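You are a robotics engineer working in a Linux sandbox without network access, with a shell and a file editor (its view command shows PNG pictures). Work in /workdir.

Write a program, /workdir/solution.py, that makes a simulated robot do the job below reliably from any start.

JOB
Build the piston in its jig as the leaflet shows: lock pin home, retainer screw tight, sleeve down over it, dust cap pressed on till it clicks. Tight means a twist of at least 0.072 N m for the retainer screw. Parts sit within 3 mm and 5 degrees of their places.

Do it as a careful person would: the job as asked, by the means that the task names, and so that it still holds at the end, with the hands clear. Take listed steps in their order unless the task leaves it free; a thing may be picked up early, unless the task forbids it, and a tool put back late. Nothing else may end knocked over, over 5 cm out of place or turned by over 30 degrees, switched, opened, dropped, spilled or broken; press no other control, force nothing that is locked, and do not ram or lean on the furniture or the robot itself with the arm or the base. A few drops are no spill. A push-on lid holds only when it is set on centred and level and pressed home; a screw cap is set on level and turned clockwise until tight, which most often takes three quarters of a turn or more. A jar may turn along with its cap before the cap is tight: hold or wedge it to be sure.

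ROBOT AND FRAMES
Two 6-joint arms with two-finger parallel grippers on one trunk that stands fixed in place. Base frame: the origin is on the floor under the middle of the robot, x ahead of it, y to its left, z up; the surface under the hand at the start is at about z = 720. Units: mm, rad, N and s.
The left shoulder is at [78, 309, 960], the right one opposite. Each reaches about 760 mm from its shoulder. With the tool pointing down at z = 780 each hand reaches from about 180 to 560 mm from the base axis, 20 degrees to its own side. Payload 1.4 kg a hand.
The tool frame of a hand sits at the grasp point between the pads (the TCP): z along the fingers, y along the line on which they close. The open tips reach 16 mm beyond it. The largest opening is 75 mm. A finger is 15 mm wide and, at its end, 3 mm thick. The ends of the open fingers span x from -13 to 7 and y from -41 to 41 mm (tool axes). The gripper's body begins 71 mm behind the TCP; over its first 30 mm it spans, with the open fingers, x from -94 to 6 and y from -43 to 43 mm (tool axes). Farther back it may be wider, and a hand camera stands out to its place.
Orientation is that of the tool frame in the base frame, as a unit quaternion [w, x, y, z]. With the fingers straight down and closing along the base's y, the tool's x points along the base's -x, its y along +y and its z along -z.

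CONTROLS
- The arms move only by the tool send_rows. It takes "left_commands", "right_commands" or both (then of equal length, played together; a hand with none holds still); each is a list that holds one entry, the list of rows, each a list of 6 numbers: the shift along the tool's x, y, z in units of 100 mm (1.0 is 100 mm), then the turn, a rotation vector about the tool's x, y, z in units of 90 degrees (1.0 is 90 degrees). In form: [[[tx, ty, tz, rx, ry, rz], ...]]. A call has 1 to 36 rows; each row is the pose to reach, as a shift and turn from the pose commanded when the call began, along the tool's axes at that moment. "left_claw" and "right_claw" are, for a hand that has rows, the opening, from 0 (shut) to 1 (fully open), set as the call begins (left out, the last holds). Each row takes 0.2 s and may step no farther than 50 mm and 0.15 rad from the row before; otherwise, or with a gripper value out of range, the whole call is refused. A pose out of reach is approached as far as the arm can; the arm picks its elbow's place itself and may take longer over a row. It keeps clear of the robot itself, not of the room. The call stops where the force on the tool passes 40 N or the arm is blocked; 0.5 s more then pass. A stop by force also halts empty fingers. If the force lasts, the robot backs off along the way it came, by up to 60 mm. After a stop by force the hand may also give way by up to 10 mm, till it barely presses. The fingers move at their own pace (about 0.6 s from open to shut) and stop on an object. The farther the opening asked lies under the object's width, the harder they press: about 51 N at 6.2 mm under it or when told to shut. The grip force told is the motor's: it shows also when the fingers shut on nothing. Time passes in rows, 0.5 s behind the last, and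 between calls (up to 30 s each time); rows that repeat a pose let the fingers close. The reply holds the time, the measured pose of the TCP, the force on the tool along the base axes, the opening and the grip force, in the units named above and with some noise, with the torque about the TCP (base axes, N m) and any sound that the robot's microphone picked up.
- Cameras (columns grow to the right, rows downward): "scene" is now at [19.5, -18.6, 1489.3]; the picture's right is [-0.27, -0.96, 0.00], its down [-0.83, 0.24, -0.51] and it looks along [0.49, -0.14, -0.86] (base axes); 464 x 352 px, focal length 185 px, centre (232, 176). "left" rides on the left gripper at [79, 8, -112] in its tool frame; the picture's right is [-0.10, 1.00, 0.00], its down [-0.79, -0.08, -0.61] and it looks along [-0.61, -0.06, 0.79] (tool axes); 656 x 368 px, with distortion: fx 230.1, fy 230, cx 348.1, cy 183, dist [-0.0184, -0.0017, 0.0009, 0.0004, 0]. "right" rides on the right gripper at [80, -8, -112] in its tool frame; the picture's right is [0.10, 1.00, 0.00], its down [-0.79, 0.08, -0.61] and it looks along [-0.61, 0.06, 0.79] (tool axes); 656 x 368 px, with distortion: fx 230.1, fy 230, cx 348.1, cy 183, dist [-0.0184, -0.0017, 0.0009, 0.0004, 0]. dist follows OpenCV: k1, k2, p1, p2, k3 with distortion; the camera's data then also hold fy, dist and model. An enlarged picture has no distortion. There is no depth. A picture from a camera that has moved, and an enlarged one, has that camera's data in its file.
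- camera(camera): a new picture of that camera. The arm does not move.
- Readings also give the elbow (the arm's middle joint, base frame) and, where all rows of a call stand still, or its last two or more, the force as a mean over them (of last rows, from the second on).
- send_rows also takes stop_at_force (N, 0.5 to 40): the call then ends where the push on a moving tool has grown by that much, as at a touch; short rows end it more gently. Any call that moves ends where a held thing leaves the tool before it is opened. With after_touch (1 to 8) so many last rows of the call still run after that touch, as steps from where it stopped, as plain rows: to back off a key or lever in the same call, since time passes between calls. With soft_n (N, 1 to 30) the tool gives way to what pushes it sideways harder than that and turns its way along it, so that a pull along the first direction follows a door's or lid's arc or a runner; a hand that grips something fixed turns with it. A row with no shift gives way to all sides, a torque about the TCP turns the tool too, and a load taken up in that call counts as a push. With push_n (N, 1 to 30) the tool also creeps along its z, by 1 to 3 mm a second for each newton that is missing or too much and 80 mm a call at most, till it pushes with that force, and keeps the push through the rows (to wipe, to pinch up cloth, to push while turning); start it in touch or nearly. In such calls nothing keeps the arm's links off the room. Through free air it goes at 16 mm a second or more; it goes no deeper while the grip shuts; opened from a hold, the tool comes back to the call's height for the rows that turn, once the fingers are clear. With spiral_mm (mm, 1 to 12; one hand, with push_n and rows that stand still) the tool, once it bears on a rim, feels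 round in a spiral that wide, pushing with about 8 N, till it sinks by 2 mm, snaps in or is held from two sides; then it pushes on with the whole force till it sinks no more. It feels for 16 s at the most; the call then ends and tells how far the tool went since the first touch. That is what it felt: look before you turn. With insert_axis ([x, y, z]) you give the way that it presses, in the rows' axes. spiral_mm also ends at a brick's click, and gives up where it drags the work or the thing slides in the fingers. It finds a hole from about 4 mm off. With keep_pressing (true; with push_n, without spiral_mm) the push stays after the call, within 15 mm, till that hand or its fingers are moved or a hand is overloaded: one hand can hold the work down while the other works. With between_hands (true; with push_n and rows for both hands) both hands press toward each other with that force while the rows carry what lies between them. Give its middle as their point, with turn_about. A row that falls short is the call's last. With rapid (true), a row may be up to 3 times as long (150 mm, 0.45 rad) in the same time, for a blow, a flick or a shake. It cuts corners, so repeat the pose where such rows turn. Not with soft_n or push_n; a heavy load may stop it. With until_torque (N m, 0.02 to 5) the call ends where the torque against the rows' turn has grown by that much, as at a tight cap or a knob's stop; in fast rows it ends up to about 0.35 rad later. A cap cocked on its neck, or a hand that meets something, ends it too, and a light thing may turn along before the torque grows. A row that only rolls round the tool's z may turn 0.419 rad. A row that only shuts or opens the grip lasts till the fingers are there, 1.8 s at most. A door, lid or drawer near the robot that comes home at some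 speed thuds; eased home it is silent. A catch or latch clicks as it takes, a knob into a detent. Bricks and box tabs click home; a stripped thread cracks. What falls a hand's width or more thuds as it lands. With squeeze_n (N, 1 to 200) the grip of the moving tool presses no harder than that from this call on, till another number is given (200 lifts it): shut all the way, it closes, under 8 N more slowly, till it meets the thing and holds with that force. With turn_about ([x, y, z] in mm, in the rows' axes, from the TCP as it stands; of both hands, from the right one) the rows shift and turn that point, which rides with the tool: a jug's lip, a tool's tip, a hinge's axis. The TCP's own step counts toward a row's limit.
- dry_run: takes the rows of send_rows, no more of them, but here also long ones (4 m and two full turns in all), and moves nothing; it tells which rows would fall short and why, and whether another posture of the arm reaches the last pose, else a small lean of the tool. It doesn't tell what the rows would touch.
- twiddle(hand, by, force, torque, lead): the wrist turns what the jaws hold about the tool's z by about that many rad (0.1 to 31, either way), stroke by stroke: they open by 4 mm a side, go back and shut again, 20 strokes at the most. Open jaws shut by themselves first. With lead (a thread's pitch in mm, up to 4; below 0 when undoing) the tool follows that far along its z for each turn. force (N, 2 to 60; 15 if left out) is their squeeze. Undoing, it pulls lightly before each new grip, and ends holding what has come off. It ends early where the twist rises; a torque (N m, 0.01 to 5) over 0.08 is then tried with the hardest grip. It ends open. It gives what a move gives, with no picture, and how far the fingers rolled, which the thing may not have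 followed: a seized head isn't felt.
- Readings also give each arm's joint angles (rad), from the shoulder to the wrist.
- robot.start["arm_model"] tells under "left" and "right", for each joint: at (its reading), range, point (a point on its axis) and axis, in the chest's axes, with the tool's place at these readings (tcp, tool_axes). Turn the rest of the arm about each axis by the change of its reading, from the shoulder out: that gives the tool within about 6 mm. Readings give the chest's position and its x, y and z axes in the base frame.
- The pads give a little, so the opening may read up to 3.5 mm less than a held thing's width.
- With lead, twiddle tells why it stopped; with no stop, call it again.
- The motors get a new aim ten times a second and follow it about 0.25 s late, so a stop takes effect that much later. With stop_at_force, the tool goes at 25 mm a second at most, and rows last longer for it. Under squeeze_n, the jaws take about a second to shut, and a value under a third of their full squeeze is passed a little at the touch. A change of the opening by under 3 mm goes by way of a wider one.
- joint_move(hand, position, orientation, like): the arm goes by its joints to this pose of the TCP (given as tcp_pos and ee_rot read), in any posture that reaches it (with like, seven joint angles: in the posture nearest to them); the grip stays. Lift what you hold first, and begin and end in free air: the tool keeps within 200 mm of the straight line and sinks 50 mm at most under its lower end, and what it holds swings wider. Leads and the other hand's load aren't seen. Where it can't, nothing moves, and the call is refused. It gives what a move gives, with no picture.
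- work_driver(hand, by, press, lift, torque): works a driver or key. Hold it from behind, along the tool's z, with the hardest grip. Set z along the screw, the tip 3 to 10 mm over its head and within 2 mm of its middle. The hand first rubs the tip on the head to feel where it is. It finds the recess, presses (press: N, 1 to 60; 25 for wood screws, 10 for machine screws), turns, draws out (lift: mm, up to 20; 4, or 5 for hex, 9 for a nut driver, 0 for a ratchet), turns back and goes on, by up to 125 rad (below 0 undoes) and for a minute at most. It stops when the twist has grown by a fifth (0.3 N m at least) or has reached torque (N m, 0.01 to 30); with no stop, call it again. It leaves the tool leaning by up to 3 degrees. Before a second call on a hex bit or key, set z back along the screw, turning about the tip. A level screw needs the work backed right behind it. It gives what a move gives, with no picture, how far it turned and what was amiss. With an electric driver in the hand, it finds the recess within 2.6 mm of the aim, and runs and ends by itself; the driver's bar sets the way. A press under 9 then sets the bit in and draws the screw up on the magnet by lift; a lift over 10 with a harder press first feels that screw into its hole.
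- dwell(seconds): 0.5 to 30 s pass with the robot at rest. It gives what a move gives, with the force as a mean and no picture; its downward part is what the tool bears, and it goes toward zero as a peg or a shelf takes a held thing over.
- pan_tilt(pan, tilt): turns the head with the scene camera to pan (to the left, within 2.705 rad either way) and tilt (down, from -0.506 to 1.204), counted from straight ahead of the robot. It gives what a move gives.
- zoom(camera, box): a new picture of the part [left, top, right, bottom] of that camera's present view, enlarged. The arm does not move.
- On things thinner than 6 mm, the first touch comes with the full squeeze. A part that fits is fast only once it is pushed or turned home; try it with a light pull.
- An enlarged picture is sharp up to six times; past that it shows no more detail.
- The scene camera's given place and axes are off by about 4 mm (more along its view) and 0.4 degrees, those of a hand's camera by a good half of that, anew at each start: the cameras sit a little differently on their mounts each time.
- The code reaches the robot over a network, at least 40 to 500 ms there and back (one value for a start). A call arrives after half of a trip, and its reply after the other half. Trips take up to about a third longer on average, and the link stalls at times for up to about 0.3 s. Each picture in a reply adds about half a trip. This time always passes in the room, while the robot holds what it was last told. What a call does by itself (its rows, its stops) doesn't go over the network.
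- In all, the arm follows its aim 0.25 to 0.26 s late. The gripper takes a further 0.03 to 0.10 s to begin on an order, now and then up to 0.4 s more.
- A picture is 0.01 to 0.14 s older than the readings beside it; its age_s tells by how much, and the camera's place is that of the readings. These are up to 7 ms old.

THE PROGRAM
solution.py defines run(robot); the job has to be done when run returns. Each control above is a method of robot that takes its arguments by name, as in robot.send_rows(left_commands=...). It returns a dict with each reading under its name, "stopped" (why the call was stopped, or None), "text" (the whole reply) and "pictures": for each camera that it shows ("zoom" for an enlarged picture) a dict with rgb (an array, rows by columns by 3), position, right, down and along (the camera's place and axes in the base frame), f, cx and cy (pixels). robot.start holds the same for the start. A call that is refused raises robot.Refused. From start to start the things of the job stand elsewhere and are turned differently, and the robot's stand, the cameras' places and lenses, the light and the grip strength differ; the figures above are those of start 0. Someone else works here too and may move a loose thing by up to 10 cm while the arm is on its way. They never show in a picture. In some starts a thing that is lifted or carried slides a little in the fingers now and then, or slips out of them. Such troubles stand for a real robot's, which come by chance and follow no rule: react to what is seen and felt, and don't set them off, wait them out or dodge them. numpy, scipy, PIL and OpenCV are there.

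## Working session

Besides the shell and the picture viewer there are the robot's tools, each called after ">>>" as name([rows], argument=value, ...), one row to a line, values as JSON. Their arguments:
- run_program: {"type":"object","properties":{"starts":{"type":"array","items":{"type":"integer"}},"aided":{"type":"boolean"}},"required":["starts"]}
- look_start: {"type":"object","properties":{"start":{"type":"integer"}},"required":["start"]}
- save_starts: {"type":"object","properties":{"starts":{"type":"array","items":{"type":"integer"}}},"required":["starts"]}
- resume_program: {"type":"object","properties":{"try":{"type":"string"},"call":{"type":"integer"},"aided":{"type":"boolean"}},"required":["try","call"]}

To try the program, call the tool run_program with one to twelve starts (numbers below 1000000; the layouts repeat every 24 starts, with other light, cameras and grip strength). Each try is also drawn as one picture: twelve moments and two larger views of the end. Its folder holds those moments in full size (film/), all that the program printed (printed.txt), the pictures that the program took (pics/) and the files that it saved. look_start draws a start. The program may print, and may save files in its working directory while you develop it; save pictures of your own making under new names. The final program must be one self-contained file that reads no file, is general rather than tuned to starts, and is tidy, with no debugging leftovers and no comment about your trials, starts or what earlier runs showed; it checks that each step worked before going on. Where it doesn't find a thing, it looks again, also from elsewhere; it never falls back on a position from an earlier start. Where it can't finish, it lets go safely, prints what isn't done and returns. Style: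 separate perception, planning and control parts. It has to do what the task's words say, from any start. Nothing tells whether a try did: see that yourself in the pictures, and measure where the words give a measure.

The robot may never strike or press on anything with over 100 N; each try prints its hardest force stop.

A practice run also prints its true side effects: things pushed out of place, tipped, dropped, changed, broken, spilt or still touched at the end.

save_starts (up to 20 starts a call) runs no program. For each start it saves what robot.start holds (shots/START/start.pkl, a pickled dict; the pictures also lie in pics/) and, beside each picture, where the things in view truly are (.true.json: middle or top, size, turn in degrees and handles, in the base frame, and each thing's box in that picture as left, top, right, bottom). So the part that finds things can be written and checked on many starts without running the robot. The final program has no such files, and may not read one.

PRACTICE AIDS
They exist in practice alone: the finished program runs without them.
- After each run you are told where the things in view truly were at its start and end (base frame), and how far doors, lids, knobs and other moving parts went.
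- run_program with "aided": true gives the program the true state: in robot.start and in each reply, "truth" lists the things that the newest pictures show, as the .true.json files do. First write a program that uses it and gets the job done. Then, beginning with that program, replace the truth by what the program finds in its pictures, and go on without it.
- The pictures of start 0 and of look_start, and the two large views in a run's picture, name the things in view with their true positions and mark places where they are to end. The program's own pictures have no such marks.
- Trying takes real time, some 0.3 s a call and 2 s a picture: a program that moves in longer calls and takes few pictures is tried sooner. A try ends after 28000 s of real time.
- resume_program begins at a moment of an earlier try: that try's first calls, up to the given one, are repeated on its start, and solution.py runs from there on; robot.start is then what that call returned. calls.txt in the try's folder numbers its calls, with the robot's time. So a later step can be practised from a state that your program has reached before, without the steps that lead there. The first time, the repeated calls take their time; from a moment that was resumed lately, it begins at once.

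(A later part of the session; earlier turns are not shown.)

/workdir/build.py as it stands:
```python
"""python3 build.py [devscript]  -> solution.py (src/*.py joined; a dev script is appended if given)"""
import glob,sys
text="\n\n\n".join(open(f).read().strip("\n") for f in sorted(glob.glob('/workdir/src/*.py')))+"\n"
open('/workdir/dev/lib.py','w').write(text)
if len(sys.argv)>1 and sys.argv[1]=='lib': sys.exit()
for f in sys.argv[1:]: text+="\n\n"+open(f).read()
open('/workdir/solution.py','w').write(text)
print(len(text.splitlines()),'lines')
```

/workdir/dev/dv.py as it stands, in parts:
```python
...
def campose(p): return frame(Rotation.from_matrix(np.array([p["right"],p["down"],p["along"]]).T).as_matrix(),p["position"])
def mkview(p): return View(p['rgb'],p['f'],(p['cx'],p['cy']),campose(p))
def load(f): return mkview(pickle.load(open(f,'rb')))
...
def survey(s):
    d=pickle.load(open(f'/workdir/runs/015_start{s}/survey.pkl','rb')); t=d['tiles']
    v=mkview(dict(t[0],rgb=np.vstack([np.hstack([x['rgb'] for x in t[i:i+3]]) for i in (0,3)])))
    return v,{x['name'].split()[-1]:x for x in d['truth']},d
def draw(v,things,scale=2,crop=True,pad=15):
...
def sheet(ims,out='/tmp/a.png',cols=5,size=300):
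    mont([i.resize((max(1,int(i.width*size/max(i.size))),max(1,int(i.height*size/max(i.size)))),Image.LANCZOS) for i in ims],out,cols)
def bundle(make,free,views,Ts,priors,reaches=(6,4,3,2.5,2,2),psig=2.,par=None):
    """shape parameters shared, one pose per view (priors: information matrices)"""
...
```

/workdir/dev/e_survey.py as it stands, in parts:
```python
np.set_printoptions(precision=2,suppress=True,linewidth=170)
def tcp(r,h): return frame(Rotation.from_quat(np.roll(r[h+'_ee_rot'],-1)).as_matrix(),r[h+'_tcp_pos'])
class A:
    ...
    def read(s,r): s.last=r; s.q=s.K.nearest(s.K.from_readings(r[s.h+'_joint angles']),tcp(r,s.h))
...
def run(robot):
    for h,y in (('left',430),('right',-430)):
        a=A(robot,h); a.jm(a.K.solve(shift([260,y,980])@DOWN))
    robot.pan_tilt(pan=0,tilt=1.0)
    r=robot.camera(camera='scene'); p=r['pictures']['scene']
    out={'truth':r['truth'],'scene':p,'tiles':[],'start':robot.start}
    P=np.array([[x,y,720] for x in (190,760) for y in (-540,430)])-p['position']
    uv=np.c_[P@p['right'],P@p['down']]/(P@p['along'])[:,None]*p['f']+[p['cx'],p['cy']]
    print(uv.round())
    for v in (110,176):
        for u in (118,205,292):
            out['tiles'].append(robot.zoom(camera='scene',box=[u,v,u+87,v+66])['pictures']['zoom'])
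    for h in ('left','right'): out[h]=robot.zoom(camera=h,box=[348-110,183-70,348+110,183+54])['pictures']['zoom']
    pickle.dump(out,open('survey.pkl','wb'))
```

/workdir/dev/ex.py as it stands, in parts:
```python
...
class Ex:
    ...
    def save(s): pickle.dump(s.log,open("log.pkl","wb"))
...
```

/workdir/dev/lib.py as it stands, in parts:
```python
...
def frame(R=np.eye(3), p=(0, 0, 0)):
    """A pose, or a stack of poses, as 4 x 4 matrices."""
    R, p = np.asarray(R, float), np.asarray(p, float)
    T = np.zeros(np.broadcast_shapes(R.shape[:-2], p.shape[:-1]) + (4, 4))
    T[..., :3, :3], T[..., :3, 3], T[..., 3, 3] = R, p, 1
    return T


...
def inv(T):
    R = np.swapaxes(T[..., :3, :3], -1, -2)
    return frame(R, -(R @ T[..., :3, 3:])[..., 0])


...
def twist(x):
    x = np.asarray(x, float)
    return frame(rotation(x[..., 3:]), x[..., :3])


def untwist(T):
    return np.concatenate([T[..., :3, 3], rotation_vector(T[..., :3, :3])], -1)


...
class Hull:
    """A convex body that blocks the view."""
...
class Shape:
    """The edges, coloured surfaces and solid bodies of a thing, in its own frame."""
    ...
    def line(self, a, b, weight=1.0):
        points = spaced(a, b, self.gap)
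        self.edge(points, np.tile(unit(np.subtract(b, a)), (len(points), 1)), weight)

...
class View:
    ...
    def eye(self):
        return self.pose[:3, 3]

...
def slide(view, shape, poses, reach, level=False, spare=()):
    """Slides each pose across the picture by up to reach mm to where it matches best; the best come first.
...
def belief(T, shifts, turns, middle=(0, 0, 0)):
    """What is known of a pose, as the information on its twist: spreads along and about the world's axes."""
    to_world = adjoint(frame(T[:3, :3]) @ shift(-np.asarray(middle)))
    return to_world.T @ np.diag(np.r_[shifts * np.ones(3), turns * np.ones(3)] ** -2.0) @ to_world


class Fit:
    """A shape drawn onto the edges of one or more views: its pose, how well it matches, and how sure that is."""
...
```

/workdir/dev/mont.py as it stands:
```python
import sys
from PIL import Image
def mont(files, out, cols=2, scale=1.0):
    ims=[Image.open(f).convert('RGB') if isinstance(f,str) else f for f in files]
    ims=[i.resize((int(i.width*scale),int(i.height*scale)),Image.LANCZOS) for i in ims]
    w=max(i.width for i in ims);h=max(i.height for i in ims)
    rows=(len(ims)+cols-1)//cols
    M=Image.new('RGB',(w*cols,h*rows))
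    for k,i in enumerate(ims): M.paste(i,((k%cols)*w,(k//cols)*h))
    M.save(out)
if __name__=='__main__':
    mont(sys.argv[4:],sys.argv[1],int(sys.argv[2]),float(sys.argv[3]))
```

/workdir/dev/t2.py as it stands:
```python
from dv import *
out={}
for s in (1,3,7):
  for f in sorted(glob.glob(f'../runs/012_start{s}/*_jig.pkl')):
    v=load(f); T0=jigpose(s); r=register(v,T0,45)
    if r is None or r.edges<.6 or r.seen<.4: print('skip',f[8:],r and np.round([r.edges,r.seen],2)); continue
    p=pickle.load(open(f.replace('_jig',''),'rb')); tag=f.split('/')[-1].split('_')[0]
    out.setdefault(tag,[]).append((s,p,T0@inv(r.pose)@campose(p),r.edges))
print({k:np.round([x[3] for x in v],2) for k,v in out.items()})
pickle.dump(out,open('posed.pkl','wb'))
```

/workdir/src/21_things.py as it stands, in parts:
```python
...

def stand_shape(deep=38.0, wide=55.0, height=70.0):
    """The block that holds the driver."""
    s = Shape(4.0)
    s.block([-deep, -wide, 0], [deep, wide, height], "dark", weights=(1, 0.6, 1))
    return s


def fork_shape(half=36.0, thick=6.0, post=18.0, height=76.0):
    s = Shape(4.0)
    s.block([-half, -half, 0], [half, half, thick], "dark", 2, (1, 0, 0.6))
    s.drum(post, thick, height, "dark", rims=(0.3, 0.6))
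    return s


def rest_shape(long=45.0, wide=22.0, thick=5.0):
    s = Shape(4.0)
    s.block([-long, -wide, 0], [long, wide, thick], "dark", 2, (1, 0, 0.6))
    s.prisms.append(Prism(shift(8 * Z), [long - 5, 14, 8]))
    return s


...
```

View /tmp/a.png

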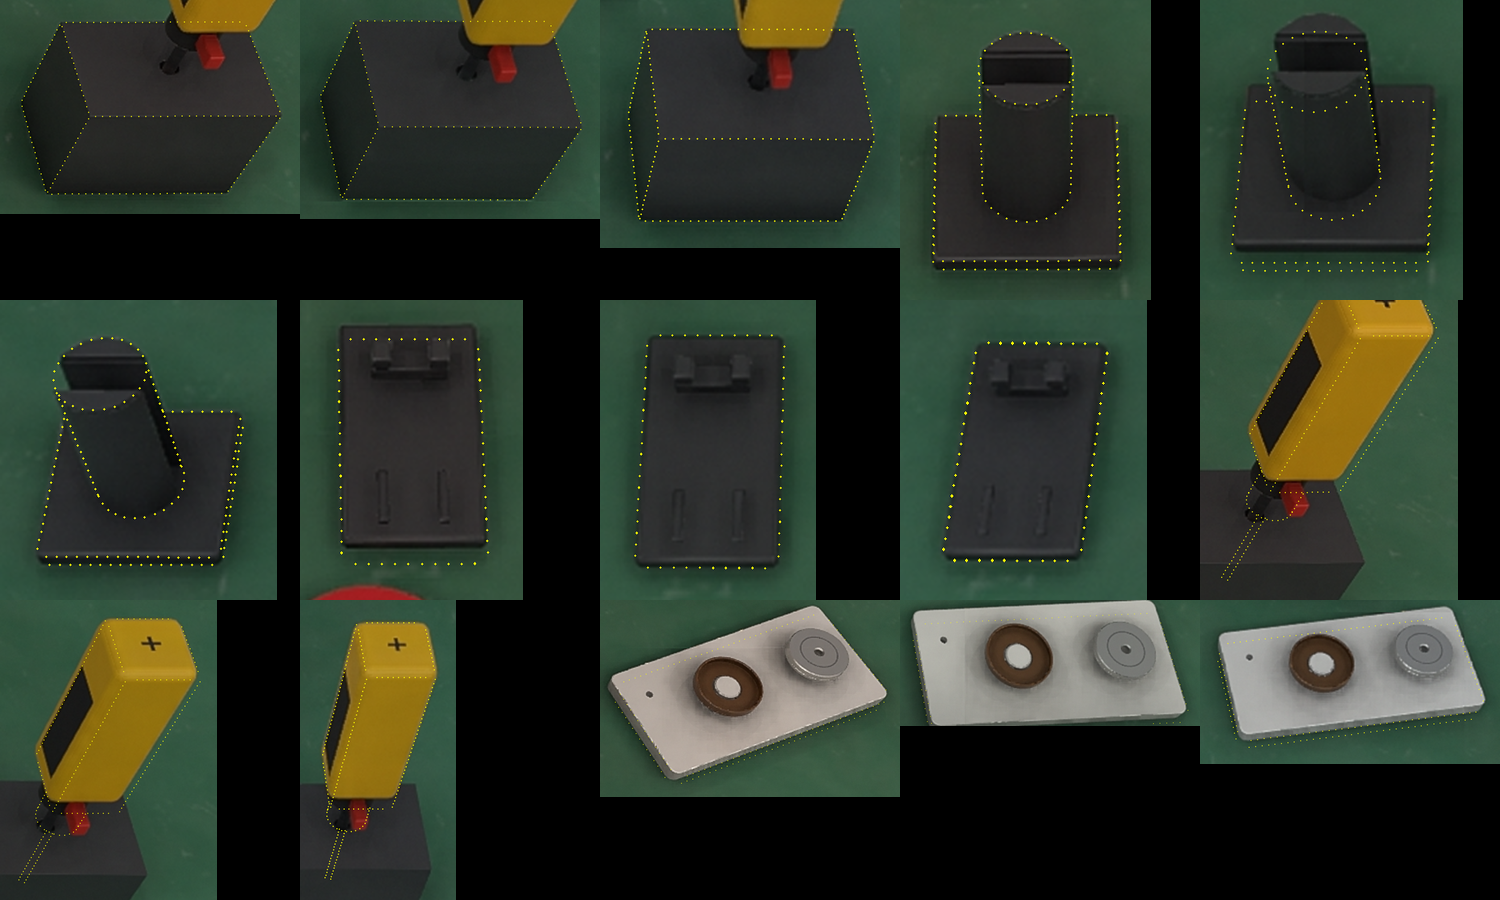

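```bash
cd /workdir/dev; sed -i 's/\*_jig.pkl/*[0-9]_jig.pkl/; s/r.edges<.6/r.edges<.5/' t2.py; python3 t2.py && python3 t3.py
```

```text
skip 012_start3/screwdriver_left1_jig.pkl [0.44 0.94]
skip 012_start3/seal_right1_jig.pkl [0.22 1.  ]
skip 012_start3/seal_right2_jig.pkl [0.25 1.  ]
skip 012_start3/seal_right3_jig.pkl [0.22 1.  ]
skip 012_start3/seal_right4_jig.pkl [0.23 1.  ]
{'pin': array([0.56, 0.58, 0.59, 0.68, 0.76, 0.71, 0.77, 0.73]), 'rod': array([0.62, 0.63, 0.66, 0.75, 0.75, 0.8 , 0.76, 0.78]), 'cap': array([0.68, 0.62, 0.62, 0.59]), 'retainer': array([0.58, 0.58, 0.5 , 0.54, 0.55, 0.63]), 'screwdriver': array([0.63, 0.69, 0.67, 0.65, 0.62, 0.66, 0.59]), 'seal': array([0.56, 0.55, 0.66, 0.63]), 'screw': array([0.7 , 0.79, 0.74, 0.75, 0.72, 0.58, 0.7 , 0.71]), 'sleeve': array([0.65, 0.73, 0.67, 0.7 , 0.55, 0.68, 0.66, 0.69])}
rod_shape disc=23.57, thick=7.13, boss=8.12, top=12.08, drop=46.34, eye=19.40, half=6.14, race=13.31, hub=8.04, bore=5.87, wide=9.89, narrow=5.78, bend=7.94, web=4.15, tap=2.64 
  sd [0.08 0.08 0.38 0.16 0.08 0.05 0.1  0.05 0.07 0.1  0.18 0.22 0.86 0.25 0.63] edges [0.59 0.59 0.58 0.48 0.64 0.57 0.56 0.58]
rod_shape disc=23.60, thick=7.13, boss=8.16, top=12.08, drop=46.24, eye=19.37, half=6.13, race=13.30, hub=8.00, bore=5.87, wide=9.91, narrow=5.69, bend=7.91, web=4.15, tap=2.76 
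  sd [0.07 0.08 0.34 0.16 0.08 0.05 0.1  0.05 0.08 0.1  0.18 0.22 0.85 0.25 0.64] edges [0.58 0.58 0.57 0.49 0.64 0.57 0.56 0.61]
  at [ 458.5  -223.32  742.76] [ 0.24 -0.94  0.26] [0.21 0.11 0.04]
pin_shape shaft=5.13, length=57.04, point=4.08, knob=11.33, back=23.31, chamfer=1.52, face=10.05 
  sd [0.06 0.21 0.17 0.07 0.16 0.13 0.1 ] edges [0.49 0.45 0.51 0.51 0.51 0.56 0.5  0.4 ]
pin_shape shaft=5.09, length=56.80, point=4.10, knob=11.42, back=23.38, chamfer=1.64, face=10.09 
  sd [0.06 0.22 0.18 0.06 0.17 0.13 0.09] edges [0.54 0.44 0.52 0.48 0.51 0.57 0.52 0.48]
  at [ 444.66 -264.41  730.81] [-0.91  0.4  -0.1 ] [0.3  0.15 0.08]
seal_shape outer=24.26, inner=23.08, height=6.98, hole=9.80, floor=2.73, foot=24.38 
  sd [0.08 0.15 0.17 0.1  0.2  0.14] edges [0.55 0.52 0.51 0.65]
seal_shape outer=24.57, inner=22.83, height=6.68, hole=9.42, floor=2.86, foot=24.09 
  sd [0.09 0.12 0.23 0.18 0.3  0.21] edges [0.58 0.55 0.3  0.3 ]
  at [ 459.48 -173.29  742.  ] [0. 0. 1.] [0.45 0.39 0.17]
retainer_shape radius=22.41, low=0.52, high=7.24, top=7.87, groove=13.05, hole=3.76 
  sd [0.06 0.22 0.19 0.2  0.1  0.11] edges [0.68 0.72 0.64 0.76 0.52 0.76]
retainer_shape radius=22.38, low=1.38, high=8.13, top=8.12, groove=13.36, hole=2.77 
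  sd [0.08 0.22 0.2  0.21 0.14 0.17] edges [0.6  0.67 0.19 0.18 0.6  0.67]
  at [ 471.58 -252.98  741.  ] [0. 0. 1.] [0.4  0.56 0.13]
cap_shape brim=29.90, under=5.35, upper=6.05, knob=10.87, shoulder=17.27, crown=9.36, top=18.73, plug=24.77 
  sd [0.06 0.36 0.35 0.1  0.41 0.19 0.43 0.73] edges [0.62 0.67 0.79 0.44]
cap_shape brim=29.95, under=6.02, upper=6.52, knob=10.90, shoulder=17.15, crown=9.35, top=19.07, plug=24.84 
  sd [0.06 0.33 0.31 0.09 0.36 0.18 0.4  0.28] edges [0.59 0.63 0.76 0.56]
  at [627.66 117.59 720.  ] [0. 0. 1.] [0.16 0.37 0.11]
sleeve_shape body=27.38, flange=29.04, height=52.10, under=48.81, mouth=26.31 
  sd [0.1  0.07 0.15 0.25 0.08] edges [0.39 0.56 0.42 0.24 0.38 0.26 0.61 0.24]
sleeve_shape body=27.86, flange=29.64, height=52.25, under=48.65, mouth=27.10 
  sd [0.07 0.05 0.12 0.17 0.06] edges [0.75 0.71 0.62 0.5  0.65 0.71 0.76 0.78]
  at [ 394.74 -153.88  720.  ] [0. 0. 1.] [0.39 0.07 0.14]
screw_shape shank=2.41, length=11.02, head=4.42, rim=2.91, crown=3.64, top=3.90, recess=2.81 
  sd [0.05 0.16 0.03 0.11 0.04 0.12 0.05] edges [0.7  0.7  0.72 0.58 0.66 0.63 0.65 0.62]
screw_shape shank=2.43, length=10.89, head=4.40, rim=3.00, crown=3.64, top=3.96, recess=2.80 
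  sd [0.05 0.18 0.03 0.11 0.04 0.12 0.05] edges [0.71 0.72 0.72 0.59 0.67 0.36 0.66 0.61]
  at [458.36 -53.72 732.  ] [0. 0. 1.] [0.1  0.2  0.04]
```

View /tmp/a.png

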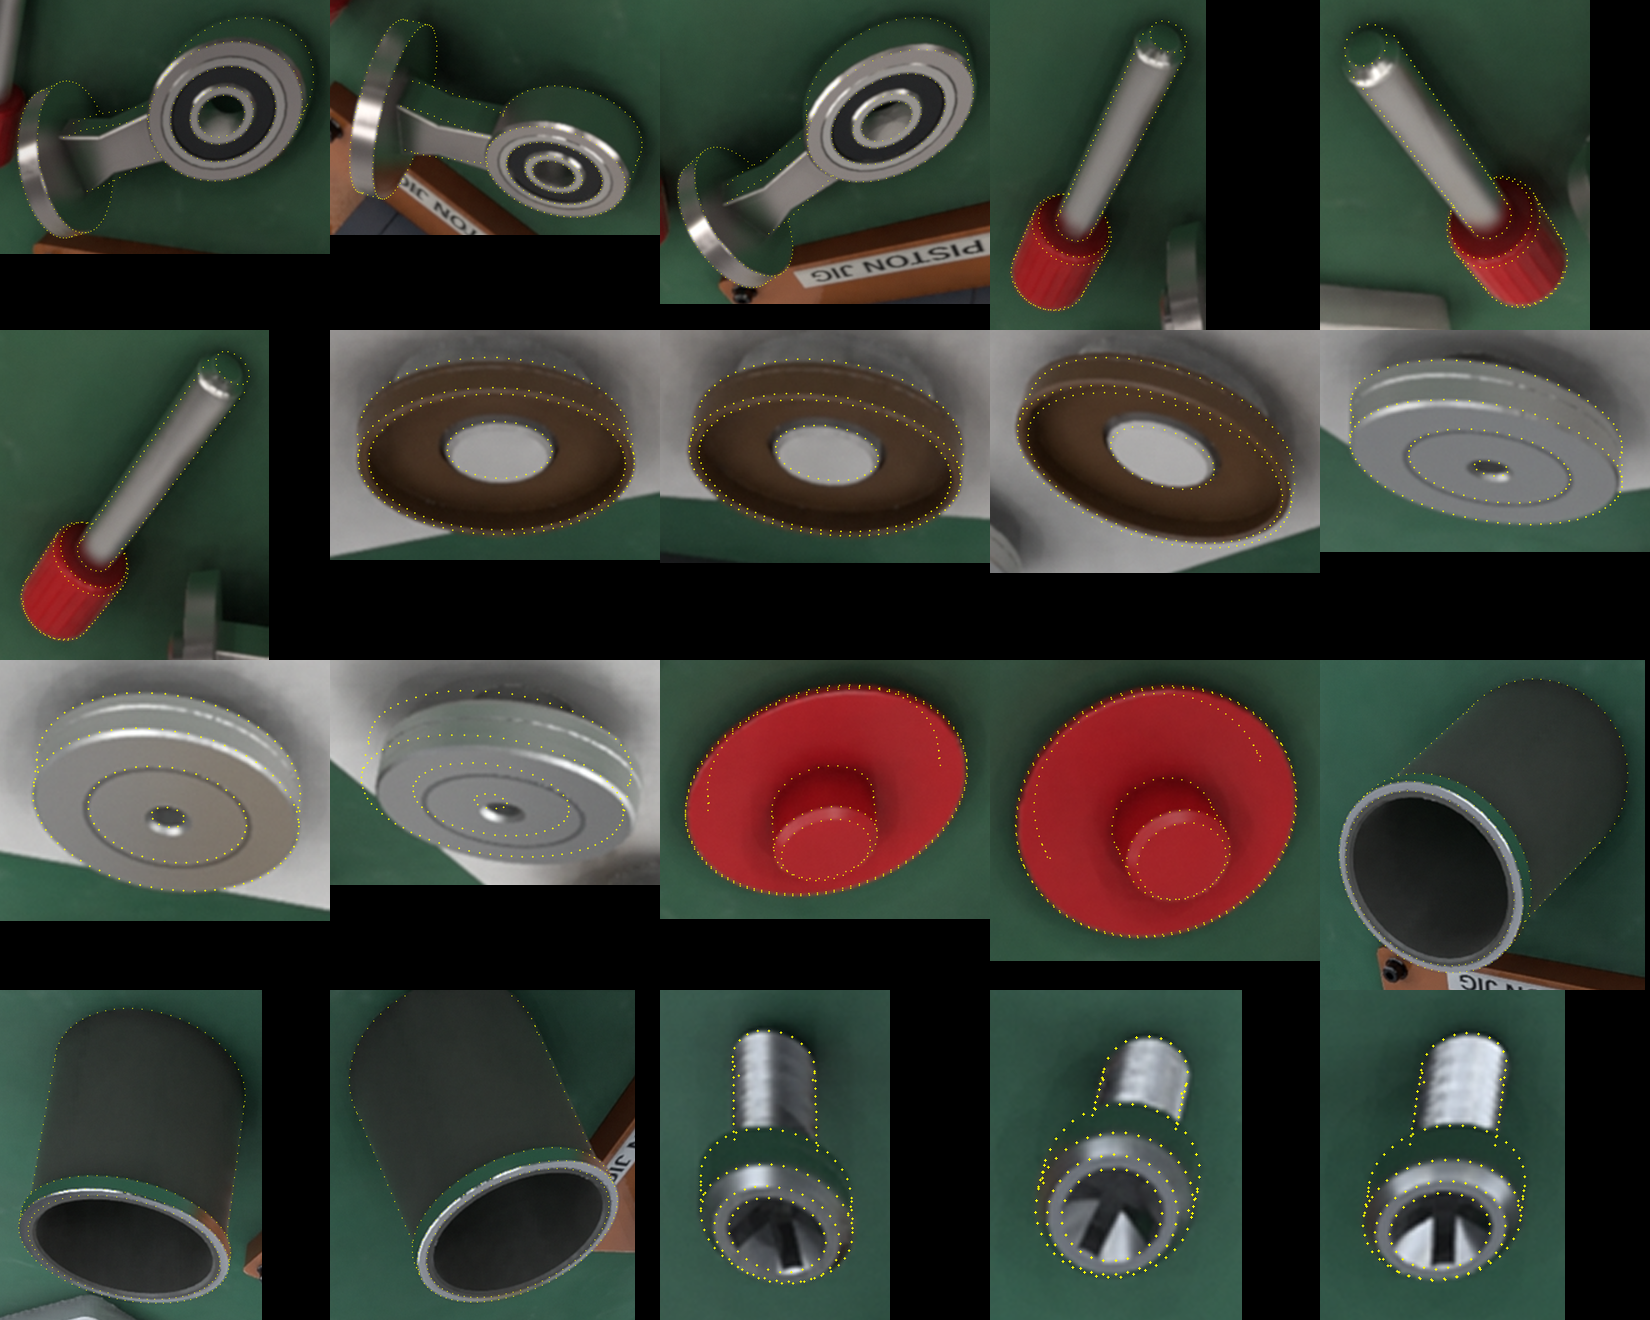

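```bash
cd /workdir/src; python3 - <<'E'
import re
s=open('21_things.py').read()
def setp(name,**kw):
    global s
    m=re.search(r'def %s\((.*?)\):'%name,s,re.S); a=m.group(1)
    for k,v in kw.items():
        a,n=re.subn(r'\b%s=[-\d.]+'%k,'%s=%s'%(k,v),a); assert n==1,(name,k)
    s=s[:m.start(1)]+a+s[m.end(1):]
setp('rod_shape',disc=23.55,thick=7.1,boss=8.1,drop=46.3,half=6.1,bore=5.85,wide=9.9,narrow=5.7,web=4.1,tap=2.7)
setp('pin_shape',shaft=5.05,length=57.0,point=4.1,face=10.05,chamfer=1.6)
setp('seal_shape',outer=24.4,height=7.0,hole=9.2,floor=2.4)
setp('retainer_shape',radius=22.35,high=7.25,top=7.9,hole=3.75)
setp('cap_shape',brim=29.9,under=4.8,upper=6.4,knob=10.9,shoulder=17.2,crown=9.35)
setp('sleeve_shape',body=27.8,flange=29.6,height=52.2,under=48.7,mouth=27.1)
setp('screw_shape',shank=2.42,length=11.4,head=4.4,rim=3.0,crown=3.64,top=3.95,recess=2.8)
setp('stand_shape',deep=35.0,wide=52.5)
setp('fork_shape',thick=5.5,post=17.2,height=75.0)
setp('rest_shape',long=41.0,thick=3.0)
open('21_things.py','w').write(s)
E
cd ..; python3 build.py lib; cd dev; cat > setp.py <<'E'
import re
def setp(name,f='/workdir/src/21_things.py',**kw):
    s=open(f).read(); m=re.search(r'def %s\((.*?)\):'%name,s,re.S); a=m.group(1)
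    for k,v in kw.items():
        a,n=re.subn(r'\b%s=[-\d.]+'%k,'%s=%s'%(k,v),a); assert n==1,(name,k)
    open(f,'w').write(s[:m.start(1)]+a+s[m.end(1):])
E
cat > t1.py <<'E'
from dv import *
ims=[]
for s,h in ((0,'right'),(2,'left'),(5,'right')):
    d=survey(s)[2]; p=d[h]; im=np.clip((p['rgb']/255.)**.7*330,0,255).astype(np.uint8); ims.append(Image.fromarray(im).resize((984,560),Image.LANCZOS))
D=pickle.load(open('posed.pkl','rb'))
ims.append(Image.fromarray(D['screwdriver'][3][1]['rgb']).resize((984,560)))
mont(ims,'/tmp/a.png',2,.9)
E
python3 t1.py
```

```text
(no output)
```

View /tmp/a.png

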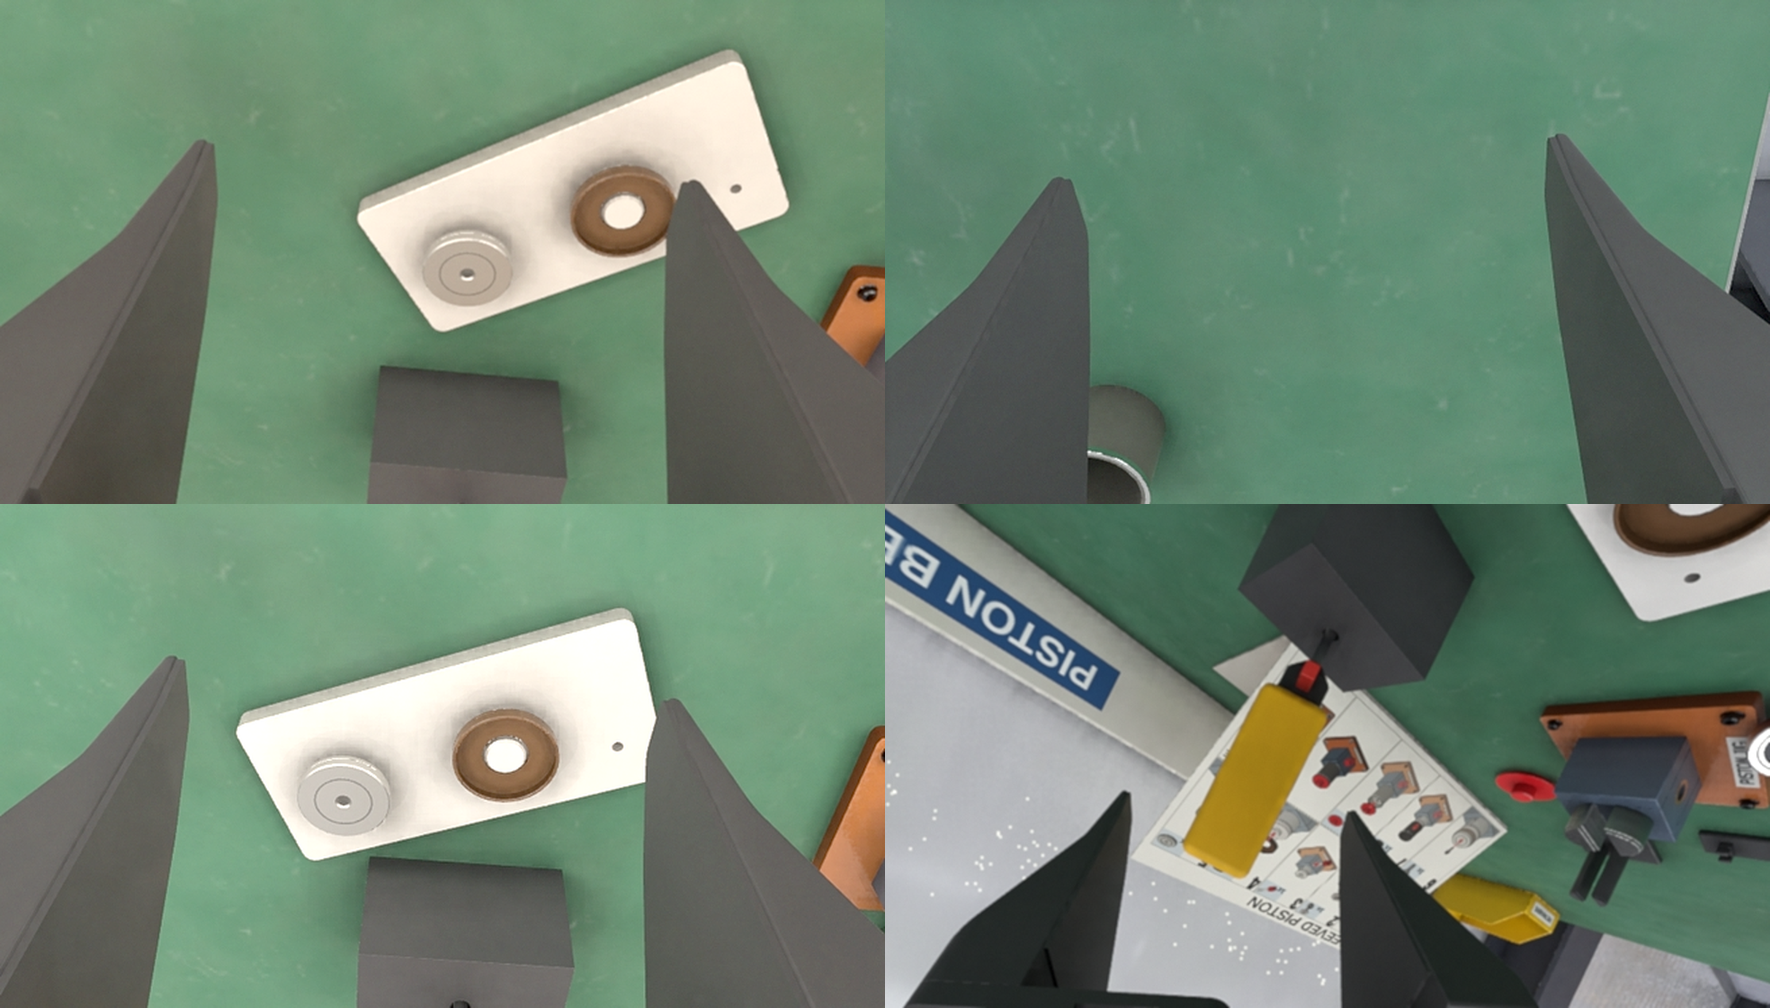

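```bash
cd /workdir/src; cat >> 21_things.py <<'E'


def finger_shape(opening=75.0, front=6.5, back=-7.0, tip=16.0, thick=3.0, knee=-12.0, knee_thick=8.5, base_thick=22.0,
                 slant=-18.0, splay=1.0):
    """Both fingers in the tool's frame; front is the straight side, which faces the hand's camera."""
    s = Shape(1.5)
    for side in (-1, 1):
        def at(x, out, z):
            return [x, side * (opening / 2 + out), z]

        s.line(at(front, 0.3, tip), at(front, thick - 0.3, tip), 3)
        s.line(at(front - 1.5, 0, tip), at(back + 1, 0, tip), 2)
        s.line(at(back - 2, 0, tip - 2), at(-45, splay, slant))
        s.line(at(front, thick + 0.2, tip - 1), at(front, knee_thick, knee))
        s.line(at(front, knee_thick, knee), at(front, base_thick, -40))
        s.hulls.append(Hull([at(x, out, z) for x, z, wide in ((front, tip, thick), (back, tip, thick), (-40, knee, 3),
                                                              (front, knee, knee_thick)) for out in (0, wide)]))
        s.hulls.append(Hull([at(x, out, z) for x, z, wide in ((front, knee, knee_thick), (-40, knee, 3), (-94, -71, 9),
                                                              (front, -40, base_thick), (front, -71, 27))
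                             for out in (splay, wide)]))
    s.skin = s.edge_rows[:, :3]
    return s
E
cd ..; python3 build.py lib; cd dev; cat > t1.py <<'E'
from dv import *
def tcp(r,h): return frame(Rotation.from_quat(np.roll(r[h+'_ee_rot'],-1)).as_matrix(),r[h+'_tcp_pos'])
V=[];Ts=[];M={'left':[],'right':[]}
for s in range(12):
    d=survey(s)[2]
    for h in M: M[h].append(untwist(inv(tcp(d['start'],h))@campose(d['start']['pictures'][h])))
for h in M: print(h,np.mean(M[h],0)*np.repeat([1,57.3],3),np.std(M[h],0)*np.repeat([1,57.3],3))
for s in range(12):
    d=survey(s)[2]
    for h in M:
        v=mkview(d[h]); v.pose=twist(np.mean(M[h],0)); V.append(v); Ts.append(slide(v,finger_shape(),np.eye(4)[None],7)[0])
free=['front','back','thick','knee','knee_thick','base_thick','slant']
Ts=[Fit([v],finger_shape(),T,belief(T,2,.004,v.eye),(14,12,10,8,6),np.eye(4)).pose for v,T in zip(V,Ts)]
import dv
par=None
for it in range(3):
    par,Tn=bundle(finger_shape,free,V,[np.eye(4)]*24 if 0 else Ts,[belief(np.eye(4),2,.004,v.eye) for v in V],(12,10,8,6,4,3,2,2),psig=3,par=par)
    X_=np.array([untwist(T) for T in Tn])*np.repeat([1,57.3],3); print(X_[::2].mean(0),X_[1::2].mean(0),X_.std(0)); Ts=Tn
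sheet([draw(V[i],[(finger_shape(**par),Tn[i])],2,False) for i in (0,5)],cols=1,size=1312)
im=Image.open('/tmp/a.png'); im.crop((0,100,1312,1400)).save('/tmp/a.png')
E
python3 t1.py
```

```text
left [  79.55    7.69 -111.9   -28.47  -31.39   91.76] [0.21 0.27 0.25 0.07 0.07 0.07]
right [  79.57   -7.72 -111.3   -30.62  -27.73   81.13] [0.4  0.43 0.2  0.06 0.07 0.08]
finger_shape front=6.63, back=-5.44, thick=2.66, knee=-10.67, knee_thick=7.53, base_thick=19.93, slant=-31.93 
  sd [0.41 0.45 0.07 0.28 0.09 0.13 0.74] edges [0.8  0.81 0.75 0.79 0.81 0.8  0.79 0.81 0.8  0.83 0.84 0.83 0.81 0.83 0.78 0.74 0.81 0.81 0.8  0.81 0.79 0.82 0.83 0.8 ]
[-0.37 -0.97 -1.63 -0.02  0.16  0.05] [-0.72 -0.26 -0.03  0.03  0.17  0.01] [1.9  1.51 2.32 0.1  0.06 0.08]
finger_shape front=6.65, back=-5.75, thick=2.62, knee=-10.72, knee_thick=7.50, base_thick=19.86, slant=-32.87 
  sd [0.41 0.46 0.06 0.28 0.09 0.13 0.74] edges [0.81 0.8  0.76 0.8  0.8  0.8  0.8  0.83 0.81 0.84 0.84 0.83 0.81 0.83 0.79 0.77 0.82 0.82 0.81 0.82 0.8  0.82 0.83 0.8 ]
[-0.34 -0.97 -1.64 -0.01  0.16  0.05] [-0.7  -0.26 -0.02  0.02  0.16  0.03] [1.9  1.51 2.33 0.11 0.07 0.08]
finger_shape front=6.66, back=-5.79, thick=2.61, knee=-10.74, knee_thick=7.49, base_thick=19.83, slant=-32.96 
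  sd [0.41 0.46 0.06 0.28 0.09 0.13 0.74] edges [0.81 0.8  0.76 0.8  0.81 0.8  0.8  0.83 0.81 0.84 0.84 0.83 0.82 0.83 0.79 0.78 0.82 0.82 0.81 0.82 0.8  0.82 0.83 0.8 ]
[-0.33 -0.96 -1.64 -0.01  0.17  0.04] [-0.69 -0.25 -0.03  0.02  0.15  0.04] [1.9  1.51 2.33 0.11 0.09 0.09]
```

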